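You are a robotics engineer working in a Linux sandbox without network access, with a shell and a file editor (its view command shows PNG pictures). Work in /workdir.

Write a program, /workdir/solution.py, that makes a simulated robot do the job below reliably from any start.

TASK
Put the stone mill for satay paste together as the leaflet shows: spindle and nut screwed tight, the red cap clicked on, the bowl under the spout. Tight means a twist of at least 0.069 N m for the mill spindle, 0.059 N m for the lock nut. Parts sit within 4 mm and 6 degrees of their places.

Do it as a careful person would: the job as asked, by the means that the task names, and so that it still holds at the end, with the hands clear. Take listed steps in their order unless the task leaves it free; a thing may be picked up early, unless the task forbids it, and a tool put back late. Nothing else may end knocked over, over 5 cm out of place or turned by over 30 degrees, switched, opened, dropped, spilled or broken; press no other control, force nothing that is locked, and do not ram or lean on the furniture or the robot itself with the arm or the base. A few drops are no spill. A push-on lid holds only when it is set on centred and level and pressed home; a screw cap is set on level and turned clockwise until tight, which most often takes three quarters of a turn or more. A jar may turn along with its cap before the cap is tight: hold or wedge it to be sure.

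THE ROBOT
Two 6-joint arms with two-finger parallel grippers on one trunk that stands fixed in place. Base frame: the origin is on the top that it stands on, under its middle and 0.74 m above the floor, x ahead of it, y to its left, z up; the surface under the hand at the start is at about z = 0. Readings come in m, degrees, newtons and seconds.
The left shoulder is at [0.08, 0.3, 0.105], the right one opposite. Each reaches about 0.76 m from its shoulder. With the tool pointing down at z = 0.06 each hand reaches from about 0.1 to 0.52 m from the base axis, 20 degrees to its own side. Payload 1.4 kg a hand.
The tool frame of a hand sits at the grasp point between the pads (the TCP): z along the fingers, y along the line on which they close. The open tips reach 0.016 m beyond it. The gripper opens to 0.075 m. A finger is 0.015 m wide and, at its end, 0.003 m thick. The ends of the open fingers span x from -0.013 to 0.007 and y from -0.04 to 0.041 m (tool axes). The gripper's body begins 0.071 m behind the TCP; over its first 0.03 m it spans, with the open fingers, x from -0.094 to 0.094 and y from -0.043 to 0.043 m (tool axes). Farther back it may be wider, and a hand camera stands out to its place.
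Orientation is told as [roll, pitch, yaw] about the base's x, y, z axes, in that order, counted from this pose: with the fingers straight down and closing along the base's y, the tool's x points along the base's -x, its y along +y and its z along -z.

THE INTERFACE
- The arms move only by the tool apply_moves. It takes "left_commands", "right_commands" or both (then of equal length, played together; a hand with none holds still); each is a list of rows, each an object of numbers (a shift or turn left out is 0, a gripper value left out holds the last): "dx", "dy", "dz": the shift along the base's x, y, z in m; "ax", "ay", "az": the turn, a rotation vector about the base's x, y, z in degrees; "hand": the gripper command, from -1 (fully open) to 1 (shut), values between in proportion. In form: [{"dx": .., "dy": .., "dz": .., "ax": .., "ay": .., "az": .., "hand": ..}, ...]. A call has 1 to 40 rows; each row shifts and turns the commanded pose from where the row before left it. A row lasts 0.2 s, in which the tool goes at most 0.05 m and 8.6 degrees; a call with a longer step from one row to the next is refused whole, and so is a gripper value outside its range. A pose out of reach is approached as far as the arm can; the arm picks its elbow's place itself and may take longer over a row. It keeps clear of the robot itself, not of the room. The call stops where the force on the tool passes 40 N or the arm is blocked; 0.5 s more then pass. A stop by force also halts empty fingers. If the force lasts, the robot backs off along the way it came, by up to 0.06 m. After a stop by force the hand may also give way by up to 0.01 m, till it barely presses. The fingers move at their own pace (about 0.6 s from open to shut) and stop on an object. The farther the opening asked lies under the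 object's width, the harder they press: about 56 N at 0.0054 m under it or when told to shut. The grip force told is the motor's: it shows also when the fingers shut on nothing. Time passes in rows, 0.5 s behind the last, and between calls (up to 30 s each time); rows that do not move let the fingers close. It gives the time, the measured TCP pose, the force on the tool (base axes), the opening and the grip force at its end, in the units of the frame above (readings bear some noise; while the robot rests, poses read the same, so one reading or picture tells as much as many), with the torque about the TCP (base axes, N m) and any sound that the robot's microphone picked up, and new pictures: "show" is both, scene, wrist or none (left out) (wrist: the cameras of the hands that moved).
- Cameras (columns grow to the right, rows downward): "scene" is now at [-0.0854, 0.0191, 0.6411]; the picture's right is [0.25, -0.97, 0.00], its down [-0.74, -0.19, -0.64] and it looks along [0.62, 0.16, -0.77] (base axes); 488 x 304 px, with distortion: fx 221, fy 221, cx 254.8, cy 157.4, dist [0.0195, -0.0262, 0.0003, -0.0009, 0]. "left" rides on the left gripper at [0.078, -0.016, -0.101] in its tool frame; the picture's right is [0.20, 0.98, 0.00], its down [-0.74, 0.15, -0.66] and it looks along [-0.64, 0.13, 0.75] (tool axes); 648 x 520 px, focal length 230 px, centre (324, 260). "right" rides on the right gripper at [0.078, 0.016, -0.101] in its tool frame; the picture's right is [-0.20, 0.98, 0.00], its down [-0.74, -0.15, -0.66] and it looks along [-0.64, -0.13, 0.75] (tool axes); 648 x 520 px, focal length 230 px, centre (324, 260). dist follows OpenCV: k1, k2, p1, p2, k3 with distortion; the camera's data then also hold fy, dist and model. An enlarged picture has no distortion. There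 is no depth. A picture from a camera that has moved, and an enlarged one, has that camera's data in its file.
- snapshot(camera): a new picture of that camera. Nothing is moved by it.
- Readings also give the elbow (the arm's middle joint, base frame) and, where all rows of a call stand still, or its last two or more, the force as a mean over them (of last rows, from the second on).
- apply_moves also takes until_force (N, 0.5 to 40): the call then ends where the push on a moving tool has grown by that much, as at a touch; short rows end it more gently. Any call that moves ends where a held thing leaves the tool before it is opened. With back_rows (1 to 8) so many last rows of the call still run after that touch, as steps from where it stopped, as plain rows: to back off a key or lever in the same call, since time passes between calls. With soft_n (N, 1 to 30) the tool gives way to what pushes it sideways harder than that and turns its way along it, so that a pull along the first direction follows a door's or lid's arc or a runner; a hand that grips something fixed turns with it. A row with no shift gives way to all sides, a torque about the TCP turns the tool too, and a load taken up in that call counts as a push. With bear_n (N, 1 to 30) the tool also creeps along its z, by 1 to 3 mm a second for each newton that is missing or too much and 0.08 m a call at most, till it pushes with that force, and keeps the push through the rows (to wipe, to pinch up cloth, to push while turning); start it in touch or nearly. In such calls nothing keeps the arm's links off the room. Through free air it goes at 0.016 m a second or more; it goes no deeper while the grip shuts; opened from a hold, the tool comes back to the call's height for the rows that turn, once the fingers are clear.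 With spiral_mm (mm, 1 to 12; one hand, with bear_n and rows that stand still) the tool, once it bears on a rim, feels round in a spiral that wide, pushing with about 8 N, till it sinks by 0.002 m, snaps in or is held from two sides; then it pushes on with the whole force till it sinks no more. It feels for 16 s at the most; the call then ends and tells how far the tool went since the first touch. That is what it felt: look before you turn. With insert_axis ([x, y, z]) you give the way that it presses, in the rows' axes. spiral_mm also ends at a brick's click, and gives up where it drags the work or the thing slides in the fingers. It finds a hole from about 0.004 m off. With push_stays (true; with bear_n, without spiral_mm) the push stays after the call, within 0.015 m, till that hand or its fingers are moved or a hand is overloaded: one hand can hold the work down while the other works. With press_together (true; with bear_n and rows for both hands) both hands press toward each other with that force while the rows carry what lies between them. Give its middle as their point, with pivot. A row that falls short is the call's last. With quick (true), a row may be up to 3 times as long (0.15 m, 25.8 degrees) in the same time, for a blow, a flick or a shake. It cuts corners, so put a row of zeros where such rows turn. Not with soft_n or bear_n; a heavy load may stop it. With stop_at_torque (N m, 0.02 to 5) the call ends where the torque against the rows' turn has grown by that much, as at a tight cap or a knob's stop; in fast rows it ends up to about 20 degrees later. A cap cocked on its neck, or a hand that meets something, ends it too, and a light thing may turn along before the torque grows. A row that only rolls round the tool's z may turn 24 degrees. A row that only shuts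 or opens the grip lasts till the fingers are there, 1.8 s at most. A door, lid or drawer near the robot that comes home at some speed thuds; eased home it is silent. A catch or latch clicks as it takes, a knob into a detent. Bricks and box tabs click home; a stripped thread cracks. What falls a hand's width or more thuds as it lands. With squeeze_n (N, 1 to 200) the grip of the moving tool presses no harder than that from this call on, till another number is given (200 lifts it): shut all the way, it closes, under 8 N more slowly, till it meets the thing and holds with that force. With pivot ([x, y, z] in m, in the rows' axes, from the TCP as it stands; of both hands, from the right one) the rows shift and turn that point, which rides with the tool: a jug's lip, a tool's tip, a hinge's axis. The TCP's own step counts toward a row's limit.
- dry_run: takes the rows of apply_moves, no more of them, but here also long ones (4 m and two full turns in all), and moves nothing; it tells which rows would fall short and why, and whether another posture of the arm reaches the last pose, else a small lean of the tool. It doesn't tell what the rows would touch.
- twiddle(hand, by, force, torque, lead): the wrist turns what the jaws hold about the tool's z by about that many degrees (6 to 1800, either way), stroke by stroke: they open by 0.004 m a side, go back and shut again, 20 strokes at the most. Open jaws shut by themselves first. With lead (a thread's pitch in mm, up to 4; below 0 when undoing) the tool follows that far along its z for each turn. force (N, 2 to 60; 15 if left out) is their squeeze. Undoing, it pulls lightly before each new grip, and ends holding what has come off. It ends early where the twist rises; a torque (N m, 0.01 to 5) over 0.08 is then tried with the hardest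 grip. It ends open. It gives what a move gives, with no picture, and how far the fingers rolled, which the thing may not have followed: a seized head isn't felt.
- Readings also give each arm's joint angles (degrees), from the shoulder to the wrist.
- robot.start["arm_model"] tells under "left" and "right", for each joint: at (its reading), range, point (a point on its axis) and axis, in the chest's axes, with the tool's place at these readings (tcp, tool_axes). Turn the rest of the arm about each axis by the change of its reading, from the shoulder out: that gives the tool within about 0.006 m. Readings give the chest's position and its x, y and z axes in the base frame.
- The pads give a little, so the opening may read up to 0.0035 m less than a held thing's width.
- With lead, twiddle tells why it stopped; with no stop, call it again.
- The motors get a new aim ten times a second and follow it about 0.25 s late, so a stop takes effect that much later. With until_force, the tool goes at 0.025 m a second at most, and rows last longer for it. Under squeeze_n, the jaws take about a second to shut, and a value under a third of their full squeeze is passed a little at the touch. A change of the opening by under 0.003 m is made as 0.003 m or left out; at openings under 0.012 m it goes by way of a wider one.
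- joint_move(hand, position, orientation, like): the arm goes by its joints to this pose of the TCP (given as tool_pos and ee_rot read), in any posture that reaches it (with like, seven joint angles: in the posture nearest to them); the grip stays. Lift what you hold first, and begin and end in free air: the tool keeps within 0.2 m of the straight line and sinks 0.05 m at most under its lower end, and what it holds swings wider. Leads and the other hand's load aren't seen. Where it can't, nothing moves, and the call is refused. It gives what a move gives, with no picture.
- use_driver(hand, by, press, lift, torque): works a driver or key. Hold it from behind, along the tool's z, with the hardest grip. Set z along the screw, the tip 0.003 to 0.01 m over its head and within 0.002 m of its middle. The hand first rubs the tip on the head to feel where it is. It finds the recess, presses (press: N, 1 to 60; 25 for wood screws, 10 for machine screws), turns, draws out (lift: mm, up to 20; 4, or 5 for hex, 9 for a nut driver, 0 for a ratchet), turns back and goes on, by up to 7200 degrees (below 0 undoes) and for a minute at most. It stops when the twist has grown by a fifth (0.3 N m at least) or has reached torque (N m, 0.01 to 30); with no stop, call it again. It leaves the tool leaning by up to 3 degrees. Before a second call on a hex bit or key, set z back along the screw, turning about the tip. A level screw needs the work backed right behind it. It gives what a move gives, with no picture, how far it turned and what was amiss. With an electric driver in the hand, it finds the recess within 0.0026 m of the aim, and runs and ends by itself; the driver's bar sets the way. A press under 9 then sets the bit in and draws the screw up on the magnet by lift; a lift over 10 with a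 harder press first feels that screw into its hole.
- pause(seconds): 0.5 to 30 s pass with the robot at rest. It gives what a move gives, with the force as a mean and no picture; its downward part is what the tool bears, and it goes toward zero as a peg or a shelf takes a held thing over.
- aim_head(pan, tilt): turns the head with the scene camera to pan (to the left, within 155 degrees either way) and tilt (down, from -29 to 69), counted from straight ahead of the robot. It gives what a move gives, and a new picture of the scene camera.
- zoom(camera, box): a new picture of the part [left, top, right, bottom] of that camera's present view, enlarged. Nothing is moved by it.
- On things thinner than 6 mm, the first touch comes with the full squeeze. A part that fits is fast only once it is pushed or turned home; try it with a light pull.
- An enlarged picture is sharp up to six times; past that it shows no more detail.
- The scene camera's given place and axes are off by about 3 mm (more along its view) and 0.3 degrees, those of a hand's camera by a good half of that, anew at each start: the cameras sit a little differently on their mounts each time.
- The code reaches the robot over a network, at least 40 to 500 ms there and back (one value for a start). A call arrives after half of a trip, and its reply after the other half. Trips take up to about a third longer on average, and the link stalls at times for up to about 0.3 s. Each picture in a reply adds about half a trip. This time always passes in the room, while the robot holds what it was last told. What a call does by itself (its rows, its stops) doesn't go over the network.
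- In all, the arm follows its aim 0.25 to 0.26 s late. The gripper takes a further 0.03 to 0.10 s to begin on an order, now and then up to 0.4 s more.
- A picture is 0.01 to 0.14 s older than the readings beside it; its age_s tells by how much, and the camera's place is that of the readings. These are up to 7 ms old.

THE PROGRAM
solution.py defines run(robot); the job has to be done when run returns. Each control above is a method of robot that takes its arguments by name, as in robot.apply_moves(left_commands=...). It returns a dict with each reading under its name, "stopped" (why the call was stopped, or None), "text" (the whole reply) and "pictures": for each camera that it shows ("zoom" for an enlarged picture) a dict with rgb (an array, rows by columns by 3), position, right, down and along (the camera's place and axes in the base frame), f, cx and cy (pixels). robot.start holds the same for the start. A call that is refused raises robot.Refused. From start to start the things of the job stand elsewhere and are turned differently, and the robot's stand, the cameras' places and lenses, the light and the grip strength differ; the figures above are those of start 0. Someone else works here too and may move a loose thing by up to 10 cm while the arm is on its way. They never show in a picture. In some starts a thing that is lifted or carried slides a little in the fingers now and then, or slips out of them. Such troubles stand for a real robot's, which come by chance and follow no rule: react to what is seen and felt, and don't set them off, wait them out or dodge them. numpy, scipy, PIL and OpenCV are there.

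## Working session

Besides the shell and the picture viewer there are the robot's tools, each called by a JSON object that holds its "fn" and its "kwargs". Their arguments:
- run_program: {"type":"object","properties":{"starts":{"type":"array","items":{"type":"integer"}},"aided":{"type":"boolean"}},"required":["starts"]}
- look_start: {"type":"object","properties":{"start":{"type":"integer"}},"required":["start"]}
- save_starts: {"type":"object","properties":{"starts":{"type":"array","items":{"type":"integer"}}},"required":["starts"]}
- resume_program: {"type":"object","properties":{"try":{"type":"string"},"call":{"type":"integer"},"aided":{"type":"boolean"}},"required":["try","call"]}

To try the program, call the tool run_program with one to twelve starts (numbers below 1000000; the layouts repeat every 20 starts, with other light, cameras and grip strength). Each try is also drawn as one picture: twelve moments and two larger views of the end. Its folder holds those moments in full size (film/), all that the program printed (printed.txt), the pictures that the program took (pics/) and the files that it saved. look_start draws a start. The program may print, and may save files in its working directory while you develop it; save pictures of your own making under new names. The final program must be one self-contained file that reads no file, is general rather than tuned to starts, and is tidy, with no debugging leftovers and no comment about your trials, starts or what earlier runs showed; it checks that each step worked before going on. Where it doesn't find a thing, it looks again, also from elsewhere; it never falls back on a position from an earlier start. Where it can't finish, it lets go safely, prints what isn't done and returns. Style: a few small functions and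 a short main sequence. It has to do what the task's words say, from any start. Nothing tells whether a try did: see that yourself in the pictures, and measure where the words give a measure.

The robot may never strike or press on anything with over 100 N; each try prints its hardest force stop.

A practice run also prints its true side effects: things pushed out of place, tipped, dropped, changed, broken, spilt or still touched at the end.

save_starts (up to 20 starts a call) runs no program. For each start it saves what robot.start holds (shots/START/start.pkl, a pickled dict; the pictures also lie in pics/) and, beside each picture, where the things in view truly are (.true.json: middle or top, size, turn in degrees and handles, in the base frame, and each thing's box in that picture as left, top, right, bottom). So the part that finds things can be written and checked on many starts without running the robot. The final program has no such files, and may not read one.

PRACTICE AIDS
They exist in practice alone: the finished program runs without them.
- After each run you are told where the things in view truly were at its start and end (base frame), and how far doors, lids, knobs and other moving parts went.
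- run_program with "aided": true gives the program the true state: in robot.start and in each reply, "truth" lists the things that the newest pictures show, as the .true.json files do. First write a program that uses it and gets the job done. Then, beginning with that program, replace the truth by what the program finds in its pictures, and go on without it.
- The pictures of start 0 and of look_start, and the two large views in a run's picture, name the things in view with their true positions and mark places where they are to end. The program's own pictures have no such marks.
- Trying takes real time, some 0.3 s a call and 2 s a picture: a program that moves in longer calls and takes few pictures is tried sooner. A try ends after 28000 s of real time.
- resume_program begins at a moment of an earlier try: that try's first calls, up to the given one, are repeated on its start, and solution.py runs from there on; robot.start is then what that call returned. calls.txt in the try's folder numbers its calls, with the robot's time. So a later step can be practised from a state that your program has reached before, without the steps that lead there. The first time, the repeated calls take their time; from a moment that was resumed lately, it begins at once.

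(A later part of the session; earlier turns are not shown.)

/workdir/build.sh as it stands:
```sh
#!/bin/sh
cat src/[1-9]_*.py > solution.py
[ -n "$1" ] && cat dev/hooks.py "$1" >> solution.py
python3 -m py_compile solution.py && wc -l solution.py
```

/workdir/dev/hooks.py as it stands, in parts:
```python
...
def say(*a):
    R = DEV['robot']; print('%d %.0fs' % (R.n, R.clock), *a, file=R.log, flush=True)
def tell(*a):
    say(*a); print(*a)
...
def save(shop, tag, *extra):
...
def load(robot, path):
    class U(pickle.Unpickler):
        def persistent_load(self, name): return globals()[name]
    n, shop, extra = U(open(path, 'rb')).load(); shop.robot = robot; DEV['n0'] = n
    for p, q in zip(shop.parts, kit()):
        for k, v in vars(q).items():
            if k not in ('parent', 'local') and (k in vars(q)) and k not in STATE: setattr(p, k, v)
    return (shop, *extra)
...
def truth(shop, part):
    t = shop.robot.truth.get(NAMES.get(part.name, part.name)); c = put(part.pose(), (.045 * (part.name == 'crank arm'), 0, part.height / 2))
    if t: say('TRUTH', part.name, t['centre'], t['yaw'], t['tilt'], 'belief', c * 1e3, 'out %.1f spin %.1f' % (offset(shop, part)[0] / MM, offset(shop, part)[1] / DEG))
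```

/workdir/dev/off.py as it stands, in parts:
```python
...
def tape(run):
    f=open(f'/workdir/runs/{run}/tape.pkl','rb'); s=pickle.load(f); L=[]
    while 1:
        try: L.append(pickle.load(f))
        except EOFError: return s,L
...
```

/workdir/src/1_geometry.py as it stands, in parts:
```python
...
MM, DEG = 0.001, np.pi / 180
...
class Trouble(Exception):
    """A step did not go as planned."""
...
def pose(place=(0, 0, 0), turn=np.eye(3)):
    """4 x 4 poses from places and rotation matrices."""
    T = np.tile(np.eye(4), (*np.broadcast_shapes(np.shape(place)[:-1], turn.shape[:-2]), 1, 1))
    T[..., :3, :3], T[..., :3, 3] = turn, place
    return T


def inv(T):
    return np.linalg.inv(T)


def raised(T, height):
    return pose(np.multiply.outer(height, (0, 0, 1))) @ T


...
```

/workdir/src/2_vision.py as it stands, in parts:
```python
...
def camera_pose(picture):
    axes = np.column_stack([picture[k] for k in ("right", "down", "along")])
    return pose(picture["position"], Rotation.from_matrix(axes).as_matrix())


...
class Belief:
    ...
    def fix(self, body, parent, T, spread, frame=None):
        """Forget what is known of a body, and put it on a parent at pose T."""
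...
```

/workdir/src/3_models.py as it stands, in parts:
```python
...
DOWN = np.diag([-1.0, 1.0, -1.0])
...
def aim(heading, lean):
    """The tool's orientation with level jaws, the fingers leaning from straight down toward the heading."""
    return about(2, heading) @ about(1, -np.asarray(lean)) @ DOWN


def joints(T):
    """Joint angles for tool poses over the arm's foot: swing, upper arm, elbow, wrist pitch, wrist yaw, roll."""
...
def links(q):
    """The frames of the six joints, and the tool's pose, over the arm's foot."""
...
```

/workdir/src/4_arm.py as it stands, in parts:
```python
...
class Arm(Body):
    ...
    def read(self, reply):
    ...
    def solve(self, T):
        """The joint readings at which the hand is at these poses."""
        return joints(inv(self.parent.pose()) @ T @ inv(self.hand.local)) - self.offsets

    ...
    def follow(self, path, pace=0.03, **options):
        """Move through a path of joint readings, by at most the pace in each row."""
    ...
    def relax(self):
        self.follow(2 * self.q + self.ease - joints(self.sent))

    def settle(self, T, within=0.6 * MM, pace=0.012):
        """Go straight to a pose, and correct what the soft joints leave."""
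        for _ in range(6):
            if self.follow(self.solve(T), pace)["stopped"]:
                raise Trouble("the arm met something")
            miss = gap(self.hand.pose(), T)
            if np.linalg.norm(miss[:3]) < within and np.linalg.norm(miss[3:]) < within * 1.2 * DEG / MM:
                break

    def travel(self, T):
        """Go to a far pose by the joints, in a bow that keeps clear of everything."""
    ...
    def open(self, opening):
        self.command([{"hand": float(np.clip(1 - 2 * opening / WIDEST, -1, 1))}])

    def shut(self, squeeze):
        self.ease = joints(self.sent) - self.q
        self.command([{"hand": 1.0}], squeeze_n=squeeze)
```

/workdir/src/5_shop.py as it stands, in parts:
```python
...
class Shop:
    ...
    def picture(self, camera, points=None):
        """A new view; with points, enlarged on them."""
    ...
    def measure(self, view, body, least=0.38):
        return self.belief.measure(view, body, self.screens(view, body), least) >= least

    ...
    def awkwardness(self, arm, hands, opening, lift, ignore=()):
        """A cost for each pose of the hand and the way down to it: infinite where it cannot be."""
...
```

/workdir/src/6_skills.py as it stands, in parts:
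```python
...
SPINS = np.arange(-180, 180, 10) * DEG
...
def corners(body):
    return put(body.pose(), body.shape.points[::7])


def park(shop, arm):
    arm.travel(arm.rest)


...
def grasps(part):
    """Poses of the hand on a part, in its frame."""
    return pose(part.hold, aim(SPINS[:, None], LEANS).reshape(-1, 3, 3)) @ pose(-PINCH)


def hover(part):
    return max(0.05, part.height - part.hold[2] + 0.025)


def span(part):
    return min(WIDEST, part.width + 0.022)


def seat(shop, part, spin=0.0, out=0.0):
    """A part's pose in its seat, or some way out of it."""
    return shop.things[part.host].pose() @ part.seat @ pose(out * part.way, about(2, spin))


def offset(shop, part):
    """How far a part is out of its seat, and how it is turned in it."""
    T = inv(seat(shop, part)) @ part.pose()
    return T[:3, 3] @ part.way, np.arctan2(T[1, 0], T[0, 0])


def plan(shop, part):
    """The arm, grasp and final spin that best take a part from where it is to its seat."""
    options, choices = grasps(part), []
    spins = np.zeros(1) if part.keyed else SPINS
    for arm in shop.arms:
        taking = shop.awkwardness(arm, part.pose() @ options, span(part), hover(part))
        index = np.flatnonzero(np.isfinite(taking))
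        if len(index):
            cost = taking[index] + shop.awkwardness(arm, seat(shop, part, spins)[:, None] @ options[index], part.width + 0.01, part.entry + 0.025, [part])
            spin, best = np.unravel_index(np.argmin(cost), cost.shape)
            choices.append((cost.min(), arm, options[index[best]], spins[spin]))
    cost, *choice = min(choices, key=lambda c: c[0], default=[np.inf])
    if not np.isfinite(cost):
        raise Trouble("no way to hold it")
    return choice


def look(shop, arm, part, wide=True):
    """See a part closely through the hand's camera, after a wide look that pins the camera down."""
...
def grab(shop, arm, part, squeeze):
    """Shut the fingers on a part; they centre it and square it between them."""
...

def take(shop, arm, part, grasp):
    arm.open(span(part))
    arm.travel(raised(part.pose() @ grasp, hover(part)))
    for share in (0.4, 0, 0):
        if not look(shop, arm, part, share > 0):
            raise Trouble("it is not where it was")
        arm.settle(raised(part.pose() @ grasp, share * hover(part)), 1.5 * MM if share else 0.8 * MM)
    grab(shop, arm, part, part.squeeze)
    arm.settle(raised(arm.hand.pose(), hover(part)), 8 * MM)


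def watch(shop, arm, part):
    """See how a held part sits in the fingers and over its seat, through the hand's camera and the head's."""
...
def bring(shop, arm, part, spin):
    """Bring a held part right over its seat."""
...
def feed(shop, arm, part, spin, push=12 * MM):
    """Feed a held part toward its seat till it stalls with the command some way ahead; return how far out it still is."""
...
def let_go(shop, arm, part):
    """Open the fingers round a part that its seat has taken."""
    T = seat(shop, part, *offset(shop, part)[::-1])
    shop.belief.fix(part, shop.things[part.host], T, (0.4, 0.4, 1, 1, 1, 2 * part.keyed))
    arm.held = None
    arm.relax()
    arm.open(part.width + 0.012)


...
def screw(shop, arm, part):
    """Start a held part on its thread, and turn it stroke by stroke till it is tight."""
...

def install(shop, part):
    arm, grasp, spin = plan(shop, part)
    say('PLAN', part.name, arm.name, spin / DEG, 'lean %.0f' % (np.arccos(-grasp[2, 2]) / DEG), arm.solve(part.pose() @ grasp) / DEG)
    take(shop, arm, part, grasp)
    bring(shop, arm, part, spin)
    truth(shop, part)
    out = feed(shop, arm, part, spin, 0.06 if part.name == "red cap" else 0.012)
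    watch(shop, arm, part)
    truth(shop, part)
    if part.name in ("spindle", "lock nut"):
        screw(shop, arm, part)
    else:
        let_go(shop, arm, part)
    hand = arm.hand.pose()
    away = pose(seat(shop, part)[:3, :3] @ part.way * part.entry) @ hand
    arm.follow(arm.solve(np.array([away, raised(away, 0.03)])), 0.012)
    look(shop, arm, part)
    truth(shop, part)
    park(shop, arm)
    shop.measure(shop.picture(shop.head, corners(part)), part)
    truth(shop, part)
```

View /tmp/a.png

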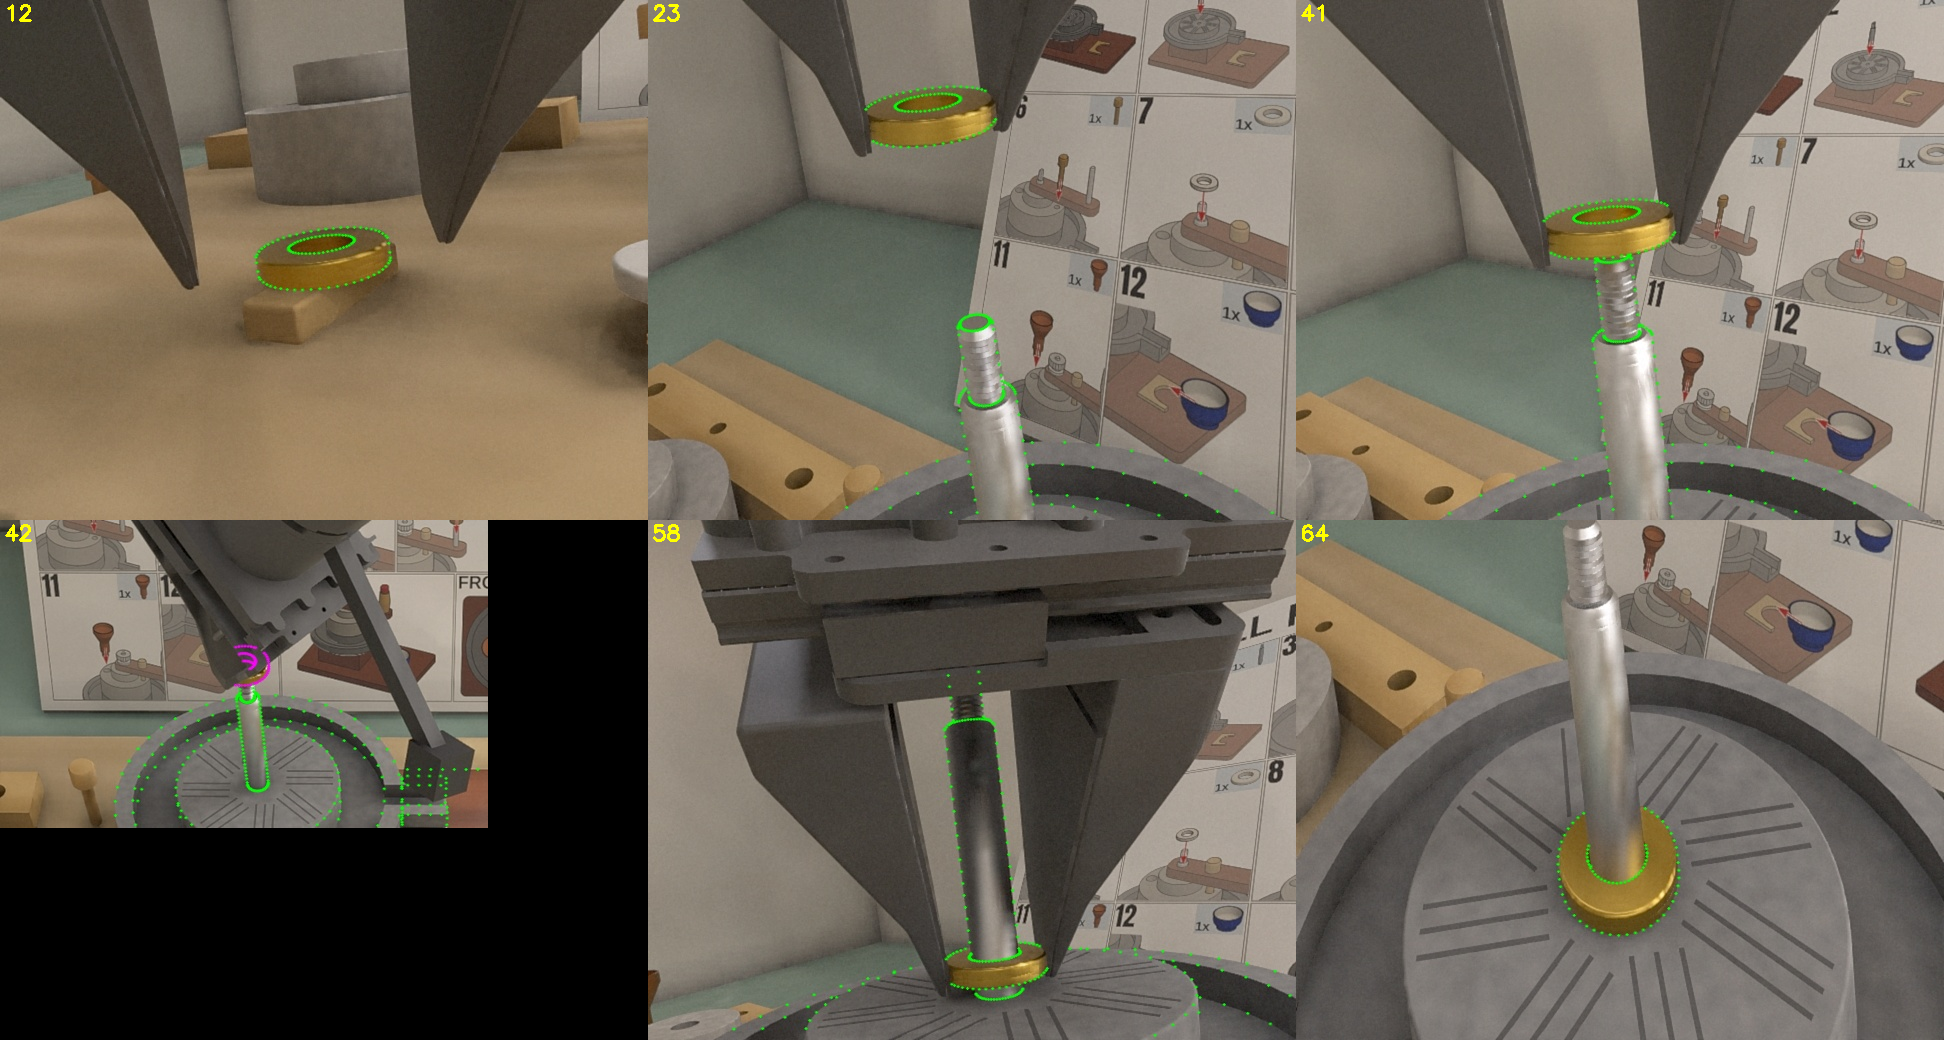

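```bash
cd /workdir && cat > dev/e6.py <<'E'
from off import *
def tool(r,h): return pose(r[h+'_tool_pos'],Rotation.from_euler('xyz',r[h+'_ee_rot'],degrees=True).as_matrix()@DOWN)
def steps(run,h):
    s,L=tape(run); foot=pose((*pickle.load(open('/workdir/shots/12/start.pkl','rb'))['arm_model'][h]['point'][0][:2],0)); C=tool(s,h); out=[]
    for i,(n,k,r) in enumerate(L):
        if n=='apply_moves' and h+'_commands' in k:
            for row in k[h+'_commands']:
                C=pose(C[:3,3]+[row.get(x,0) for x in('dx','dy','dz')],Rotation.from_rotvec([row.get(x,0) for x in('ax','ay','az')],degrees=True).as_matrix()@C[:3,:3])
            if r['stopped']: C=tool(r,h)
        if h+'_tool_pos' in r: out.append((i+1,n,joints(inv(foot)@C)/DEG,joints(inv(foot)@tool(r,h))/DEG,np.array(r[h+'_joint angles']),r['clock']))
    return out
if __name__=='__main__':
  S=steps('014_start12','right')
  for a,b in zip(S[5:],S[6:40]):
    print(b[0],b[1][:4],'%.1f'%(b[5]-a[5]),'dc',b[2]-a[2],'dq',b[3]-a[3],'lag',b[2]-b[3])
E
python3 dev/e6.py
```

```text
9 appl 0.7 dc [-0.01  0.01 -0.45  0.36 -0.08 -0.18] dq [-0.02 -0.18 -0.34  0.29  0.06 -0.05] lag [ 0.17 -0.13 -0.66  0.55 -0.37 -0.01]
11 appl 1.2 dc [ 0.05 -0.81 -3.09  4.   -0.13 -0.06] dq [ 0.09 -0.65 -3.27  4.01 -0.08  0.08] lag [ 0.14 -0.29 -0.49  0.54 -0.42 -0.16]
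13 appl 0.9 dc [-0.05 -0.09  0.11 -0.1   0.05 -0.1 ] dq [ 0.03 -0.01 -0.32  0.34 -0.4  -0.07] lag [ 0.06 -0.36 -0.05  0.1   0.04 -0.18]
14 appl 0.8 dc [-0.08 -0.07  0.43 -0.44  0.45 -0.03] dq [-0.04  0.06 -0.16  0.18  0.21 -0.33] lag [ 0.01 -0.49  0.55 -0.52  0.28  0.12]
15 appl 0.8 dc [-0.05 -0.14  0.6  -0.62  0.25  0.3 ] dq [-0.07 -0.34  0.89 -0.76  0.45  0.21] lag [ 0.04 -0.29  0.26 -0.37  0.08  0.21]
16 appl 0.8 dc [ 0.02  0.21 -0.29  0.14 -0.2   0.09] dq [ 0.01 -0.13  0.24 -0.26 -0.05  0.07] lag [ 0.05  0.04 -0.27  0.04 -0.07  0.24]
17 appl 0.8 dc [ 0.01  0.33 -0.53  0.41 -0.16  0.02] dq [ 0.02  0.04 -0.29  0.11 -0.3   0.28] lag [ 0.04  0.33 -0.51  0.33  0.07 -0.02]
18 appl 0.8 dc [-0.01  0.29 -0.24  0.3   0.15 -0.25] dq [-0.05  0.19 -0.65  0.66  0.36 -0.17] lag [ 0.08  0.44 -0.1  -0.03 -0.14 -0.1 ]
19 appl 1.5 dc [0. 0. 0. 0. 0. 0.] dq [ 0.07  0.24 -0.12 -0.26 -0.25  0.03] lag [ 0.    0.2   0.02  0.23  0.11 -0.13]
20 appl 1.6 dc [ -0.04   1.56   8.74 -10.29   0.03  -0.03] dq [ -0.08   0.87   9.07 -10.52   0.11  -0.08] lag [ 0.04  0.9  -0.3   0.46  0.02 -0.09]
21 appl 4.9 dc [-27.5   16.63   6.65 -17.99  25.14 -28.46] dq [-27.54  17.61   6.48 -17.83  25.21 -28.35] lag [ 0.07 -0.08 -0.13  0.29 -0.05 -0.2 ]
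25 appl 2.0 dc [ 0.55  0.13 -6.41  4.44 -1.89 -1.05] dq [ 0.64 -0.06 -6.48  4.72 -1.97 -1.03] lag [-0.01  0.11 -0.06  0.01  0.02 -0.22]
26 appl 0.8 dc [-0.08  0.22  0.02 -0.26  0.07 -0.01] dq [-0.14  0.07 -0.1   0.03  0.1  -0.1 ] lag [ 0.04  0.26  0.06 -0.27 -0.01 -0.13]
27 appl 0.7 dc [ 0.06  0.15  0.12 -0.29 -0.03  0.09] dq [ 0.04  0.08 -0.06 -0.12 -0.03  0.03] lag [ 0.06  0.33  0.24 -0.44 -0.01 -0.06]
28 appl 0.8 dc [ 0.01  0.07  0.18 -0.17  0.    0.06] dq [-0.03 -0.06  0.12 -0.47  0.11 -0.03] lag [ 0.1   0.46  0.3  -0.13 -0.11  0.03]
29 appl 0.8 dc [ 0.04  0.12  0.06  0.31 -0.11  0.09] dq [ 0.04  0.5  -0.05  0.65 -0.1   0.06] lag [ 0.1   0.07  0.4  -0.47 -0.12  0.06]
30 appl 0.8 dc [ 0.   -0.37  0.09 -0.34 -0.01  0.04] dq [-0.01 -0.05 -0.   -0.35  0.1  -0.02] lag [ 0.12 -0.25  0.5  -0.46 -0.23  0.12]
34 appl 1.4 dc [ 0.13  0.34 -2.82  2.2  -0.4   0.01] dq [ 0.11 -0.04 -1.87  1.12 -0.32 -0.01] lag [ 0.13  0.14 -0.45  0.62 -0.3   0.14]
35 appl 0.8 dc [ 0.02  0.37 -0.91  1.07 -0.08  0.02] dq [-0.06  0.1  -0.8   0.9   0.08  0.03] lag [ 0.22  0.41 -0.56  0.79 -0.46  0.13]
36 appl 0.8 dc [ 0.08  0.27 -0.12  0.17 -0.16 -0.01] dq [ 0.23  0.15 -0.31  0.48 -0.42  0.03] lag [ 0.07  0.53 -0.36  0.48 -0.2   0.09]
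37 appl 0.8 dc [-0.15  0.13  0.2  -0.31  0.26 -0.03] dq [-0.09  0.02  0.04 -0.06  0.1   0.  ] lag [ 0.02  0.64 -0.2   0.23 -0.03  0.06]
38 appl 0.7 dc [-0.05  0.1   0.16 -0.25  0.17 -0.04] dq [ 0.02  0.14 -0.09  0.06 -0.01  0.02] lag [-0.06  0.61  0.05 -0.08  0.15  0.  ]
39 appl 0.8 dc [-0.07 -0.03  0.25 -0.3   0.18 -0.06] dq [-0.04  0.09  0.16 -0.24  0.03 -0.03] lag [-0.09  0.49  0.14 -0.14  0.29 -0.02]
43 appl 1.5 dc [ 0.    0.5  -1.31  1.1  -0.05 -0.1 ] dq [ 0.02 -0.03  0.02  0.01 -0.01  0.01] lag [-0.1   1.02 -1.19  0.95  0.26 -0.13]
44 appl 0.8 dc [-0.01  0.52 -1.3   1.07 -0.04 -0.11] dq [-0.15  1.09 -2.27  1.56  0.62 -0.1 ] lag [ 0.04  0.44 -0.22  0.46 -0.4  -0.15]
45 appl 0.7 dc [ 0.14 -0.56  0.94 -0.47 -0.66 -0.02] dq [ 0.16  0.09  0.12  0.12 -1.04  0.05] lag [ 0.01 -0.21  0.6  -0.13 -0.02 -0.22]
46 appl 0.8 dc [-0.02 -0.66  0.83 -0.6   0.38 -0.06] dq [ 0.08 -0.25  0.65 -0.31  0.26 -0.15] lag [-0.1  -0.62  0.78 -0.42  0.11 -0.14]
47 appl 0.8 dc [-0.11 -0.41  0.18 -0.29  0.12  0.08] dq [-0.2  -0.81  0.79 -0.78  0.15 -0.09] lag [-0.   -0.22  0.18  0.07  0.08  0.04]
48 appl 0.8 dc [ 0.09  0.4  -0.61  0.5  -0.03  0.18] dq [ 0.14 -0.02 -0.33  0.45  0.01  0.1 ] lag [-0.04  0.21 -0.1   0.11  0.04  0.12]
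49 appl 1.0 dc [-0.03  0.82 -2.45  1.82 -0.04  0.08] dq [-0.09  0.33 -2.2   1.37  0.08 -0.01] lag [ 0.02  0.7  -0.35  0.56 -0.08  0.21]
50 appl 1.6 dc [ 0.08  1.21 -5.32  4.8  -0.14  0.11] dq [ 0.16  1.74 -5.95  5.42 -0.17  0.42] lag [-0.07  0.17  0.28 -0.05 -0.04 -0.1 ]
51 appl 1.5 dc [-0.07 -0.23 -2.6   2.3   0.03 -0.3 ] dq [-0.04  0.12 -2.77  2.35 -0.18 -0.04] lag [-0.09 -0.18  0.45 -0.1   0.16 -0.37]
52 appl 1.6 dc [-0.01 -0.23 -2.74  2.75  0.19 -0.25] dq [-0.05  0.03 -2.42  2.48  0.25 -0.24] lag [-0.05 -0.44  0.13  0.17  0.1  -0.38]
53 appl 1.6 dc [ 0.06 -0.3  -2.59  2.58 -0.07 -0.  ] dq [ 0.07 -0.13 -3.55  3.39 -0.06  0.04] lag [-0.06 -0.6   1.09 -0.64  0.09 -0.43]
```

```bash
cd /workdir && cat > dev/e7.py <<'E'
from e6 import *
s,L=tape('014_start12'); h='right'; s0=pickle.load(open('/workdir/shots/12/start.pkl','rb')); mount=inv(tool(s0,h))@camera_pose(s0['pictures'][h]); foot=pose((*s0['arm_model'][h]['point'][0][:2],0))
print([k for k in L[5][2]], L[5][2]['text'][:400], {k:v for k,v in L[5][2]['pictures'][h].items() if k!='rgb'})
for i,(n,k,r) in enumerate(L[3:62]):
    if n=='apply_moves': T=tool(r,h); q=joints(inv(foot)@T); print(i+4,'mv',r['clock'])
    elif k.get('camera')==h:
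        p=list(r['pictures'].values())[0]; T2=camera_pose(p)@inv(mount); print('   ',i+4,n,r.get('clock'),p.get('age_s'),(T2[:3,3]-T[:3,3])*1e3,(joints(inv(foot)@T2)-q)/DEG)
E
python3 dev/e7.py | grep -v mv
```

```text
['stopped', 'text', 'taken', 'truth', 'pictures'] taken {'position': array([0.15, 0.17, 0.12]), 'right': array([-0.52,  0.83,  0.22]), 'down': array([ 0.19, -0.14,  0.97]), 'along': array([ 0.84,  0.54, -0.08]), 'f': 230.2, 'cx': 324.0, 'cy': 260.0, 'age_s': 0.041}
    6 snapshot None 0.041 [-0.61  0.43  0.33] [ 0.04 -0.07  0.22 -0.17  0.09  0.06]
    7 zoom None 0.021 [-0.39  0.36 -0.1 ] [ 0.01 -0.13  0.25 -0.2   0.12  0.08]
    10 zoom None 0.025 [-0.67  0.42  0.43] [ 0.07 -0.06  0.22 -0.19  0.    0.06]
    12 zoom None 0.028 [-0.32  0.51  0.75] [ 0.03 -0.07  0.3  -0.25  0.04  0.03]
    22 snapshot None 0.044 [-1.1   0.45  1.37] [ 0.1  -0.08  0.46 -0.4   0.05  0.08]
    23 zoom None 0.041 [-1.03  0.46  1.2 ] [ 0.07 -0.12  0.49 -0.42  0.11  0.09]
    31 snapshot None 0.045 [-0.98  0.49  0.62] [ 0.13 -0.07  0.3  -0.31 -0.08  0.1 ]
    32 zoom None 0.049 [-0.98  0.49  0.75] [ 0.13 -0.07  0.33 -0.32 -0.08  0.1 ]
    40 snapshot None 0.02 [-0.75  0.67  0.42] [ 0.12 -0.15  0.37 -0.33 -0.02  0.04]
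    41 zoom None 0.023 [-0.73  0.65  0.32] [ 0.12 -0.14  0.34 -0.3  -0.03  0.05]
    57 snapshot None 0.03 [-0.2  -0.15  0.76] [-0.05 -0.01  0.24 -0.33  0.14  0.11]
    58 zoom None 0.05 [-1.15  0.41  0.85] [ 0.09  0.04  0.2  -0.35  0.07  0.09]
```

```bash
cd /workdir && cat > dev/e7.py <<'E'
from e6 import *
S=steps('014_start12','right'); s,L=tape('014_start12')
ref=None
for a,b in zip(S[5:],S[6:36]):
    j=lambda x: x[4][[0,1,3,4,5,6]]*[1,-1,1,1,1,1]
    r=L[b[0]-1][2]
    print(b[0],'%.1f'%(b[5]-a[5]),'dc',b[2]-a[2],'dq',b[3]-a[3],'dj',j(b)-j(a),r['right_ee_rot'])
E
python3 dev/e7.py
```

```text
9 0.7 dc [-0.01  0.01 -0.45  0.36 -0.08 -0.18] dq [-0.02 -0.18 -0.34  0.29  0.06 -0.05] dj [ 0.  -0.1  0.6 -0.5  0.  -0.1] [6.8, -45.4, 35.2]
11 1.2 dc [ 0.05 -0.81 -3.09  4.   -0.13 -0.06] dq [ 0.09 -0.65 -3.27  4.01 -0.08  0.08] dj [ 0.1 -0.7  3.1 -3.9  0.   0.1] [6.9, -45.5, 35.1]
13 0.9 dc [-0.05 -0.09  0.11 -0.1   0.05 -0.1 ] dq [ 0.03 -0.01 -0.32  0.34 -0.4  -0.07] dj [ 0.   0.   0.4 -0.4  0.4 -0.1] [6.5, -45.7, 35.2]
14 0.8 dc [-0.08 -0.07  0.43 -0.44  0.45 -0.03] dq [-0.04  0.06 -0.16  0.18  0.21 -0.33] dj [ 0.   0.   0.   0.  -0.2 -0.2] [6.4, -45.7, 35.6]
15 0.8 dc [-0.05 -0.14  0.6  -0.62  0.25  0.3 ] dq [-0.07 -0.34  0.89 -0.76  0.45  0.21] dj [-0.1 -0.3 -0.8  0.7 -0.5  0.1] [6.8, -45.3, 35.4]
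16 0.8 dc [ 0.02  0.21 -0.29  0.14 -0.2   0.09] dq [ 0.01 -0.13  0.24 -0.26 -0.05  0.07] dj [0.  0.  0.  0.  0.1 0. ] [6.7, -45.2, 35.4]
17 0.8 dc [ 0.01  0.33 -0.53  0.41 -0.16  0.02] dq [ 0.02  0.04 -0.29  0.11 -0.3   0.28] dj [ 0.  -0.1  0.1  0.1  0.3  0.3] [6.6, -45.2, 35.1]
18 0.8 dc [-0.01  0.29 -0.24  0.3   0.15 -0.25] dq [-0.05  0.19 -0.65  0.66  0.36 -0.17] dj [ 0.   0.3  0.8 -0.8 -0.4 -0.2] [6.9, -45.2, 35.2]
19 1.5 dc [0. 0. 0. 0. 0. 0.] dq [ 0.07  0.24 -0.12 -0.26 -0.25  0.03] dj [ 0.1  0.1 -0.1  0.4  0.3  0.1] [6.6, -45.2, 35.3]
20 1.6 dc [ -0.04   1.56   8.74 -10.29   0.03  -0.03] dq [ -0.08   0.87   9.07 -10.52   0.11  -0.08] dj [-0.1  1.  -8.9 10.5 -0.1 -0.1] [6.1, -44.7, 35.7]
21 4.9 dc [-27.5   16.63   6.65 -17.99  25.14 -28.46] dq [-27.54  17.61   6.48 -17.83  25.21 -28.35] dj [-27.6  17.6  -6.6  17.9 -25.3 -28.3] [4.4, -47.3, 46.9]
25 2.0 dc [ 0.55  0.13 -6.41  4.44 -1.89 -1.05] dq [ 0.64 -0.06 -6.48  4.72 -1.97 -1.03] dj [ 0.7 -0.1  6.6 -4.8  2.  -1. ] [1.4, -45.5, 49.0]
26 0.8 dc [-0.08  0.22  0.02 -0.26  0.07 -0.01] dq [-0.14  0.07 -0.1   0.03  0.1  -0.1 ] dj [-0.1  0.   0.   0.  -0.1 -0.1] [1.4, -45.5, 49.0]
27 0.7 dc [ 0.06  0.15  0.12 -0.29 -0.03  0.09] dq [ 0.04  0.08 -0.06 -0.12 -0.03  0.03] dj [0.  0.2 0.2 0.1 0.1 0. ] [1.4, -45.4, 49.0]
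28 0.8 dc [ 0.01  0.07  0.18 -0.17  0.    0.06] dq [-0.03 -0.06  0.12 -0.47  0.11 -0.03] dj [ 0.   0.  -0.1  0.4  0.   0. ] [1.5, -45.0, 49.0]
29 0.8 dc [ 0.04  0.12  0.06  0.31 -0.11  0.09] dq [ 0.04  0.5  -0.05  0.65 -0.1   0.06] dj [ 0.   0.4 -0.1 -0.5 -0.1  0. ] [1.4, -46.1, 49.0]
30 0.8 dc [ 0.   -0.37  0.09 -0.34 -0.01  0.04] dq [-0.01 -0.05 -0.   -0.35  0.1  -0.02] dj [ 0.  -0.1 -0.1  0.3  0.   0. ] [1.5, -45.7, 49.0]
34 1.4 dc [ 0.13  0.34 -2.82  2.2  -0.4   0.01] dq [ 0.11 -0.04 -1.87  1.12 -0.32 -0.01] dj [ 0.1  0.   2.1 -1.2  0.3  0. ] [1.2, -44.9, 49.1]
35 0.8 dc [ 0.02  0.37 -0.91  1.07 -0.08  0.02] dq [-0.06  0.1  -0.8   0.9   0.08  0.03] dj [ 0.   0.   0.6 -0.7  0.   0. ] [1.3, -45.1, 49.0]
36 0.8 dc [ 0.08  0.27 -0.12  0.17 -0.16 -0.01] dq [ 0.23  0.15 -0.31  0.48 -0.42  0.03] dj [ 0.1  0.2  0.3 -0.5  0.3  0. ] [0.9, -45.4, 49.2]
37 0.8 dc [-0.15  0.13  0.2  -0.31  0.26 -0.03] dq [-0.09  0.02  0.04 -0.06  0.1   0.  ] dj [ 0.   0.   0.   0.  -0.1  0. ] [1.0, -45.4, 49.1]
38 0.7 dc [-0.05  0.1   0.16 -0.25  0.17 -0.04] dq [ 0.02  0.14 -0.09  0.06 -0.01  0.02] dj [0.  0.1 0.  0.  0.  0. ] [1.0, -45.5, 49.1]
39 0.8 dc [-0.07 -0.03  0.25 -0.3   0.18 -0.06] dq [-0.04  0.09  0.16 -0.24  0.03 -0.03] dj [-0.1  0.2  0.   0.2  0.   0. ] [1.0, -45.5, 49.1]
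43 1.5 dc [ 0.    0.5  -1.31  1.1  -0.05 -0.1 ] dq [ 0.02 -0.03  0.02  0.01 -0.01  0.01] dj [ 0.1  0.   0.1 -0.1  0.   0. ] [1.0, -45.5, 49.1]
44 0.8 dc [-0.01  0.52 -1.3   1.07 -0.04 -0.11] dq [-0.15  1.09 -2.27  1.56  0.62 -0.1 ] dj [-0.2  1.   2.1 -1.6 -0.6 -0.1] [1.5, -45.9, 49.1]
45 0.7 dc [ 0.14 -0.56  0.94 -0.47 -0.66 -0.02] dq [ 0.16  0.09  0.12  0.12 -1.04  0.05] dj [ 0.2  0.2  0.  -0.1  1.   0.1] [0.5, -46.2, 49.2]
46 0.8 dc [-0.02 -0.66  0.83 -0.6   0.38 -0.06] dq [ 0.08 -0.25  0.65 -0.31  0.26 -0.15] dj [ 0.1 -0.3 -0.7  0.4 -0.2 -0.2] [0.6, -46.3, 49.5]
47 0.8 dc [-0.11 -0.41  0.18 -0.29  0.12  0.08] dq [-0.2  -0.81  0.79 -0.78  0.15 -0.09] dj [-0.2 -0.8 -0.8  0.7 -0.1  0. ] [0.7, -45.5, 49.4]
48 0.8 dc [ 0.09  0.4  -0.61  0.5  -0.03  0.18] dq [ 0.14 -0.02 -0.33  0.45  0.01  0.1 ] dj [ 0.1  0.   0.4 -0.5 -0.1  0.1] [0.8, -45.6, 49.4]
49 1.0 dc [-0.03  0.82 -2.45  1.82 -0.04  0.08] dq [-0.09  0.33 -2.2   1.37  0.08 -0.01] dj [-0.1  0.2  2.1 -1.3  0.   0. ] [0.9, -45.1, 49.3]
```

```bash
cd /workdir && cat > dev/t5.py <<'E'
def trial(robot):
    shop, = load(robot, '/workdir/runs/009_start12/state_cal.pkl'); rng = np.random.default_rng(1); res = {}
    for arm in shop.arms: arm.sent, arm.ease = links(arm.q)[-1], np.zeros(6)
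    for arm, P in zip(shop.arms, ((.40, .10, .19), (.28, -.05, .06))):
        arm.travel(pose(np.add(P, (0, 0, .02)), aim(-arm.side * .5, .6)))
        for rep in range(5):
            for name in ('g1', 'g.6', 'g.6wait', 'shake', 'shake2'):
                T = pose(P + rng.normal(0, .002, 3), aim(-arm.side * .5 + rng.normal(0, .2), .6 + rng.normal(0, .05)))
                arm.follow(arm.solve(raised(T, .02))); errs = []
                for it in range(5):
                    d = arm.solve(T) - arm.q; goal = arm.q + d * (1 if it == 0 or name[:3] != 'g.6' else .6); path = [goal]
                    if name == 'g.6wait': path = [goal] * 4
                    v = np.array([.3, .6, -1., .8, .5, .3]) * DEG
                    if name == 'shake': path = [goal] + [goal + v * a for a in (.9, -.75, .6, -.45, .3, -.15, 0)]
                    if name == 'shake2': path = [goal] + [goal + v * a for a in (.8, .8, -.6, -.6, .4, .4, -.2, -.2, 0)]
                    arm.follow(np.array(path), .012); errs.append(arm.hand.pose()[:3, 3] - T[:3, 3])
                res.setdefault(name, []).append(errs)
        park(shop, arm)
    for k, e in res.items():
        e = np.array(e) / MM; tell(k, 'lat', np.sqrt((e[..., :2] ** 2).sum(-1).mean(0)), 'z', np.sqrt((e[..., 2] ** 2).mean(0)))
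E
./build.sh dev/t5.py
```

```text
947 solution.py
```

{"fn": "resume_program", "kwargs": {"try": "009_start12", "call": 26}}

```text
start 12: the program ran to its end; ended at 518 s after 304 calls; force stops 0; side effects: none; picture: runs/015_start12/film.png
truly, at the start (base frame, m): brass bearing ring middle [0.274, 0.235, 0.019], turned -90.0 degrees; upper millstone middle [0.407, 0.292, 0.034], turned 86.0 degrees; crank arm middle [0.317, -0.204, 0.044], turned 137.0 degrees; drive peg middle [0.463, 0.191, 0.036], turned -110.0 degrees; white washer middle [0.274, 0.17, 0.018], turned -90.0 degrees; crank grip middle [0.538, -0.23, 0.033], turned -24.0 degrees; feed hopper middle [0.431, 0.478, 0.03], turned -41.0 degrees; small blue bowl middle [0.516, -0.161, 0.025], turned 113.0 degrees; lock nut middle [0.145, 0.149, 0.007], turned 54.0 degrees; grip cap middle [0.217, 0.034, 0.016], turned -125.0 degrees; stone mill base middle [0.414, 0.03, 0.054], turned -90.0 degrees; stone mill board middle [0.374, 0.035, 0.014], turned -90.0 degrees; stone mill leaflet middle [0.669, 0.035, 0.133], turned -90.0 degrees
truly, at the end (base frame, m): brass bearing ring middle [0.274, 0.235, 0.019], turned -90.0 degrees; upper millstone middle [0.407, 0.292, 0.034], turned 86.0 degrees; crank arm middle [0.317, -0.204, 0.044], turned 137.0 degrees; drive peg middle [0.463, 0.191, 0.036], turned -110.0 degrees; white washer middle [0.274, 0.17, 0.018], turned -90.0 degrees; crank grip middle [0.538, -0.23, 0.033], turned -24.0 degrees; feed hopper middle [0.431, 0.478, 0.03], turned -41.0 degrees; small blue bowl middle [0.516, -0.161, 0.025], turned 113.0 degrees; mill spindle middle [0.474, 0.395, 0.055], turned -90.0 degrees; lock nut middle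 [0.145, 0.149, 0.007], turned 54.0 degrees; grip cap middle [0.217, 0.034, 0.016], turned -125.0 degrees
g1 lat [1.22 1.03 0.76 0.55 0.57] z [2.67 0.71 0.9  0.88 1.09]
g.6 lat [1.12 1.1  0.68 0.59 0.71] z [3.11 1.44 0.66 0.83 1.05]
g.6wait lat [1.15 0.99 0.72 0.72 0.64] z [3.04 1.44 1.11 0.59 0.59]
shake lat [1.44 0.71 0.9  0.97 0.78] z [1.73 0.9  0.44 0.63 0.79]
shake2 lat [0.94 0.85 0.91 1.03 1.09] z [1.23 1.08 0.89 0.64 0.73]
```

```bash
cd /workdir && python3 - <<'E'
p='/workdir/src/4_arm.py'; s=open(p).read()
s=s.replace('''        for _ in range(6):
            if self.follow(self.solve(T), pace)["stopped"]:
                raise Trouble("the arm met something")
''','''        for gain in (1, 0.8, 0.7, 0.6, 0.6, 0.6, 0.5):
            if self.follow([self.q + gain * (self.solve(T) - self.q)] * 3, pace)["stopped"]:
                raise Trouble("the arm met something")
''').replace("within=0.6 * MM","within=0.7 * MM")
open(p,'w').write(s)
p='/workdir/src/6_skills.py'; s=open(p).read()
s=s.replace('''    spins = np.zeros(1) if part.keyed else SPINS
''','').replace('''seat(shop, part, spins)[:, None] @ options[index], part.width + 0.01, part.entry + 0.025, [part])
''','''seat(shop, part, SPINS)[:, None] @ options[index], part.width + 0.012, part.entry + 0.025, [part])
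            cost += part.keyed * np.abs(SPINS)[:, None]
''').replace("spins[spin]))","SPINS[spin]))")
s=s.replace('''def take(shop, arm, part, grasp):
    arm.open(span(part))''','''def approach(shop, arm, part, grasp):
    """Bring the open fingers round a part, looking at it on the way."""
    arm.open(span(part))''').replace('''1.5 * MM if share else 0.8 * MM)
    grab(''','''2 * MM if share else 0.9 * MM)


def take(shop, arm, part, grasp):
    approach(shop, arm, part, grasp)
    grab(''')
s=s[:s.index('def install(')]+'''def withdraw(shop, arm, part):
    """Take the open fingers off a fitted part by the way it came, and look at it."""
    away = pose(seat(shop, part)[:3, :3] @ part.way * max(part.entry, 0.02)) @ arm.hand.pose()
    arm.follow(arm.solve(np.array([away, raised(away, 0.03)])), 0.012)
    look(shop, arm, part)
    park(shop, arm)
    shop.measure(shop.picture(shop.head, corners(part)), part)
    truth(shop, part)


def swing(shop, part, handle):
    """Turn the stone or the crank on the spindle, by a handle, toward the spout: as far as one grasp gets it."""
    out, spin = offset(shop, part)
    spins = np.linspace(spin, 0, 2 + int(abs(spin) / (7.5 * DEG)))
    options, choices = grasps(handle), []
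    hands = seat(shop, part, spins, out)[:, None] @ inv(part.pose()) @ handle.pose() @ options
    for arm in shop.arms:
        worst = np.maximum.accumulate(shop.awkwardness(arm, hands, span(handle), hover(handle), [part, handle]))
        cost = worst + 2 * np.abs(spins)[:, None] + (spins != 0)[:, None]
        end, best = np.unravel_index(np.argmin(cost), cost.shape)
        choices.append((cost.min(), arm, end, options[best]))
    _, arm, end, grasp = min(choices, key=lambda c: c[0])
    say('SWING', part.name, arm.name, spin / DEG, spins[end] / DEG)
    approach(shop, arm, handle, grasp)
    arm.shut(20)
    out, spin = offset(shop, part)
    hands = seat(shop, part, np.linspace(spin, spins[end], end + 2), out) @ inv(part.pose()) @ arm.hand.pose()
    arm.follow(arm.solve(hands), 0.01)
    arm.settle(hands[-1], 1 * MM)
    shop.belief.fix(part, shop.mill, seat(shop, part, spins[end], out), (0.4, 0.4, 0.5, 1, 1, 4))
    arm.relax()
    arm.open(span(handle))
    withdraw(shop, arm, part)


def install(shop, part):
    arm, grasp, spin = plan(shop, part)
    say('PLAN', part.name, arm.name, spin / DEG, 'lean %.0f' % (np.arccos(-grasp[2, 2]) / DEG), arm.solve(part.pose() @ grasp) / DEG)
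    take(shop, arm, part, grasp)
    bring(shop, arm, part, spin)
    truth(shop, part)
    out = feed(shop, arm, part, spin, 0.06 if part.name == "red cap" else 0.012)
    watch(shop, arm, part)
    truth(shop, part)
    if part.name in ("spindle", "lock nut"):
        screw(shop, arm, part)
    else:
        let_go(shop, arm, part)
    withdraw(shop, arm, part)
    for _ in range(5):
        if part.keyed and abs(offset(shop, part)[1]) > 1.5 * DEG:
            swing(shop, part, part)


'''
s=s.replace("(0.4, 0.4, 1, 1, 1, 2 * part.keyed))","(0.4, 0.4, 2.5, 1.5, 1.5, 2 * part.keyed))")
open(p,'w').write(s)
E
cat > dev/t4.py <<'E'
def trial(robot):
    shop, = load(robot, '/workdir/runs/RUN/state_pFROM.pkl')
    for i, part in enumerate(shop.parts):
        if i < FROM: continue
        save(shop, 'p%d' % i)
        install(shop, part)
E
cat > from.sh <<'E'
#!/bin/sh
# from.sh RUN PART : build a trial that goes on from a saved part
sed "s/RUN/$1/; s/FROM/$2/g" dev/t4.py > /tmp/t.py && ./build.sh /tmp/t.py && grep "SAVED p$2 " runs/$1/log.txt
E
chmod +x from.sh; ./from.sh 014_start12 2
```

```text
969 solution.py
66 456s SAVED p2 call 329
```

{"fn": "resume_program", "kwargs": {"try": "014_start12", "call": 329, "aided": true}}

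```text
start 12: the program ran to its end; ended at 643 s after 156 calls; force stops 0; side effects: none; picture: runs/016_start12/film.png
truly, at the start (base frame, m): brass bearing ring middle [0.274, 0.235, 0.019], turned -90.0 degrees; upper millstone middle [0.407, 0.292, 0.034], turned 86.0 degrees; crank arm middle [0.317, -0.204, 0.044], turned 137.0 degrees; drive peg middle [0.463, 0.191, 0.036], turned -110.0 degrees; white washer middle [0.274, 0.17, 0.018], turned -90.0 degrees; crank grip middle [0.538, -0.23, 0.033], turned -24.0 degrees; feed hopper middle [0.431, 0.478, 0.03], turned -41.0 degrees; small blue bowl middle [0.516, -0.161, 0.025], turned 113.0 degrees; lock nut middle [0.145, 0.149, 0.007], turned 54.0 degrees; grip cap middle [0.217, 0.034, 0.016], turned -125.0 degrees; stone mill base middle [0.414, 0.03, 0.054], turned -90.0 degrees; stone mill board middle [0.374, 0.035, 0.014], turned -90.0 degrees; stone mill leaflet middle [0.669, 0.035, 0.133], turned -90.0 degrees
truly, at the end (base frame, m): upper millstone middle [0.413, 0.074, 0.124], turned -90.0 degrees; crank arm middle [0.404, 0.028, 0.18], turned -102.0 degrees; drive peg middle [0.463, 0.191, 0.036], turned -110.0 degrees; white washer middle [0.274, 0.17, 0.018], turned -90.0 degrees; crank grip middle [0.538, -0.23, 0.033], turned -24.0 degrees; small blue bowl middle [0.516, -0.161, 0.025], turned 112.0 degrees; mill spindle middle [0.414, 0.075, 0.135], turned -130.0 degrees; lock nut middle [0.145, 0.149, 0.007], turned 54.0 degrees; grip cap middle [0.217, 0.034, 0.016], turned -125.0 degrees; stone mill base middle [0.414, 0.03, 0.054], turned -90.0 degrees; stone mill board middle [0.374, 0.035, 0.014], turned -90.0 degrees; stone mill leaflet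 middle [0.669, 0.035, 0.133], turned -90.0 degrees
Traceback (most recent call last):
  File "solution.py", line 959, in run
    try: trial(robot)
         ~~~~~^^^^^^^
  File "solution.py", line 969, in trial
    install(shop, part)
    ~~~~~~~^^^^^^^^^^^^
  File "solution.py", line 879, in install
    swing(shop, part, part)
    ~~~~~^^^^^^^^^^^^^^^^^^
  File "solution.py", line 851, in swing
    approach(shop, arm, handle, grasp)
    ~~~~~~~~^^^^^^^^^^^^^^^^^^^^^^^^^^
  File "solution.py", line 720, in approach
    raise Trouble("it is not where it was")
<run_path>.Trouble: it is not where it was
```

```bash
cd /workdir && grep 'PLAN\|SWING\|feed\|TRUTH\|see .*\(stone\|crank\)\|SAVED' runs/016_start12/log.txt | sed 's/\(\.[0-9]\)[0-9]\{4,\}/\1/g' | cut -c1-140
```

```text
0 0s SAVED p2 call 329
0 0s PLAN upper stone left 40.0 lean 50 [-17.24  81.28  76.53  37.28  46.54 -65.37]
4 462s see left f587 upper stone 0.72 [-0.38 -0.33 -0.03  0.01  0.01 -0.1 ] 
6 464s see left f614 upper stone 0.81 [-0.11 -0.43 -0.01  0.02 -0.03  0.01] 
14 473s see left f696 upper stone 0.80 [ 0.55 -0.14 -0.1   0.05 -0.04  0.04] 
22 487s see left f629 upper stone 0.80 [ 0.7  -0.33 -0.02 -0.01 -0.16  0.17] 
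23 487s see scene f1260 upper stone 0.72 [ 0.12 -0.11 -0.2   0.01 -0.05 -0.09] 
28 492s see left f694 upper stone 0.79 [ 0.01 -0.01 -0.01  0.01  0.02  0.01] 
29 492s see scene f1259 upper stone 0.67 [-0.7   0.4   0.48 -0.03 -0.01 -0.03] 
38 501s see left f687 upper stone 0.78 [ 0.12 -0.07 -0.02 -0.03 -0.03  0.02] 
39 501s see scene f1259 upper stone 0.69 [ 0.17 -0.24 -0.11  0.05 -0.   -0.02] 
44 507s TRUTH upper stone [0.413, 0.074, 0.208] -50.0 0 belief [413.52  75.   207.68] out 78.9 spin 40.1
45 508s feed 74.9 -28.1 [ 0.3  -0.02  0.   -0.1   0.04  0.07]
46 509s feed 68.9 -27.8 [-1.17 -0.42  0.    0.    0.36 -0.39]
47 511s feed 54.9 -27.7 [-0.28  0.51  0.    0.35 -0.27 -0.31]
48 512s feed 40.9 -27.7 [ 0.92 -1.48  0.    0.23 -0.46 -0.12]
49 514s feed 27.8 -26.8 [ 0.12  1.46  0.    0.16 -0.31  0.23]
50 516s feed 15.1 -25.6 [ 0.73  0.19  0.    0.1  -0.29  0.15]
51 517s feed 2.3 -24.5 [ 1.26 -0.28  0.    0.23 -0.46 -0.02]
52 518s feed -1.3 -22.3 [ 0.59  1.47 -0.    0.23 -0.47  0.28]
53 519s feed -4.0 -19.2 [ 1.1   0.83 -0.    0.35 -0.52 -0.06]
54 520s feed -5.2 -14.6 [ 1.44 -0.05 -0.    0.26 -0.57 -0.25]
55 521s feed -5.1 -8.6 [ 1.22  0.85 -0.    0.01 -0.77 -0.12]
56 522s feed -5.6 -3.4 [ 2.22 -1.06 -0.   -0.32 -0.85 -0.04]
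57 523s feed -5.8 2.0 [ 2.42 -1.06 -0.   -0.4  -1.15  0.13]
58 524s feed -5.9 7.6 [ 2.47 -0.96 -0.   -0.28 -1.2  -0.02]
59 525s feed -6.0 13.3 [ 2.48 -0.99 -0.   -0.24 -0.98 -0.29]
61 525s see left f438 upper stone 0.75 [-1.11  0.61 -0.06  0.76  1.39 -0.  ] 
62 525s see scene f1258 upper stone 0.70 [-0.03 -0.02  0.03  0.    0.01 -0.06] 
62 525s TRUTH upper stone [0.414, 0.074, 0.124] -50.0 0 belief [413.33  74.37 123.92] out -4.9 spin 39.7
67 530s see left f688 upper stone 0.68 [-1.29  0.13  0.5  -0.23 -0.24  0.17] 
69 535s see scene f1259 upper stone 0.74 [ 0.33 -0.25 -0.25  0.06  0.03 -0.22] 
69 535s TRUTH upper stone [0.413, 0.074, 0.124] -50.0 0 belief [413.41  74.88 123.67] out -5.1 spin 39.5
69 535s SWING upper stone left 39.4 0.0
73 542s see left f611 upper stone 0.65 [-0.08 -0.3   0.36  0.14  0.05  0.02] 
76 545s see left f629 upper stone 0.66 [0.1  0.02 0.15 0.04 0.06 0.07] 
78 546s see left f629 upper stone 0.63 [-0.33  0.84  0.02 -0.    0.04  0.03] 
87 557s see left f638 upper stone 0.73 [ 0.28 -0.42  0.4   0.11  0.2   0.09] 
89 562s see scene f1259 upper stone 0.77 [ 0.13 -0.07 -0.19  0.08  0.01  0.01] 
89 562s TRUTH upper stone [0.413, 0.074, 0.124] -90.0 0 belief [413.27  74.44 123.9 ] out -4.9 spin 0.1
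89 562s SAVED p3 call 418
89 562s PLAN crank arm left -10.0 lean 50 [-51.97  45.05 129.33  23.86 -47.11  61.07]
93 572s see left f700 crank arm 0.86 [0.86 1.91 0.26 0.2  0.04 0.1 ] 
99 579s see left f700 crank arm 0.88 [-0.77 -0.82 -0.04  0.01 -0.11  0.  ] 
102 582s see left f700 crank arm 0.85 [-0.45 -0.9  -0.29  0.02 -0.02  0.1 ] 
108 593s see left f624 crank arm 0.88 [ 0.13 -1.06  0.56 -0.13 -0.    0.37] 
109 593s see scene f1259 crank arm 0.71 [ 0.02  0.15  0.03 -0.07  0.   -0.03] 
118 602s see left f696 crank arm 0.89 [ 0.03 -0.02  0.02  0.03 -0.   -0.02] 
119 602s see scene f1258 crank arm 0.72 [ 0.13 -0.13 -0.06  0.02  0.04  0.01] 
128 611s see left f700 crank arm 0.88 [-0.01  0.04  0.01  0.    0.01 -0.01] 
129 611s see scene f1258 crank arm 0.72 [ 0.12 -0.03  0.01  0.03  0.05 -0.01] 
134 618s TRUTH crank arm [0.405, 0.03, 0.218] -100.0 0 belief [405.98  30.82 217.59] out 29.9 spin -10.0
135 619s feed 24.3 -7.2 [-0.7  -0.01  0.   -0.06  0.4   0.05]
136 620s feed 17.9 -6.0 [ 1.17 -0.3   0.   -0.09 -0.08 -0.19]
137 622s feed 4.2 -4.8 [-0.83  0.37  0.    0.13 -0.19  0.06]
138 623s feed -1.0 -3.6 [-0.04 -0.33 -0.    0.02 -0.14  0.04]
139 624s feed -5.0 -1.4 [-0.49  0.51 -0.    0.11 -0.13  0.24]
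140 625s feed -5.4 4.5 [ 0.13  1.34 -0.    1.04 -0.35  0.29]
141 626s feed -5.7 10.0 [-0.25  2.23 -0.    1.31 -0.1   0.03]
142 627s feed -6.4 15.0 [-0.29  2.25 -0.    0.9   0.05 -0.05]
144 627s see left f696 crank arm 0.76 [-0.04 -0.74  0.49 -0.05  0.1   0.04] 
145 627s see scene f1258 crank arm 0.60 [ 0.   -0.14 -0.05 -0.02 -0.02  0.03] 
145 627s TRUTH crank arm [0.407, 0.03, 0.183] -100.0 1 belief [406.87  30.86 182.7 ] out -4.9 spin -10.0
150 632s see left f666 crank arm 0.23 [ 0.  0. -0.  0.  0.  0.] MISS
152 637s see scene f1258 crank arm 0.31 [ 0.  0.  0.  0. -0.  0.] MISS
152 637s TRUTH crank arm [0.404, 0.028, 0.18] -102.0 6 belief [406.03  30.62 182.79] out -4.9 spin -10.0
152 637s SWING crank arm left -10.0 0.0
156 643s see left f456 crank arm 0.28 [-0. -0.  0.  0. -0. -0.] MISS
```

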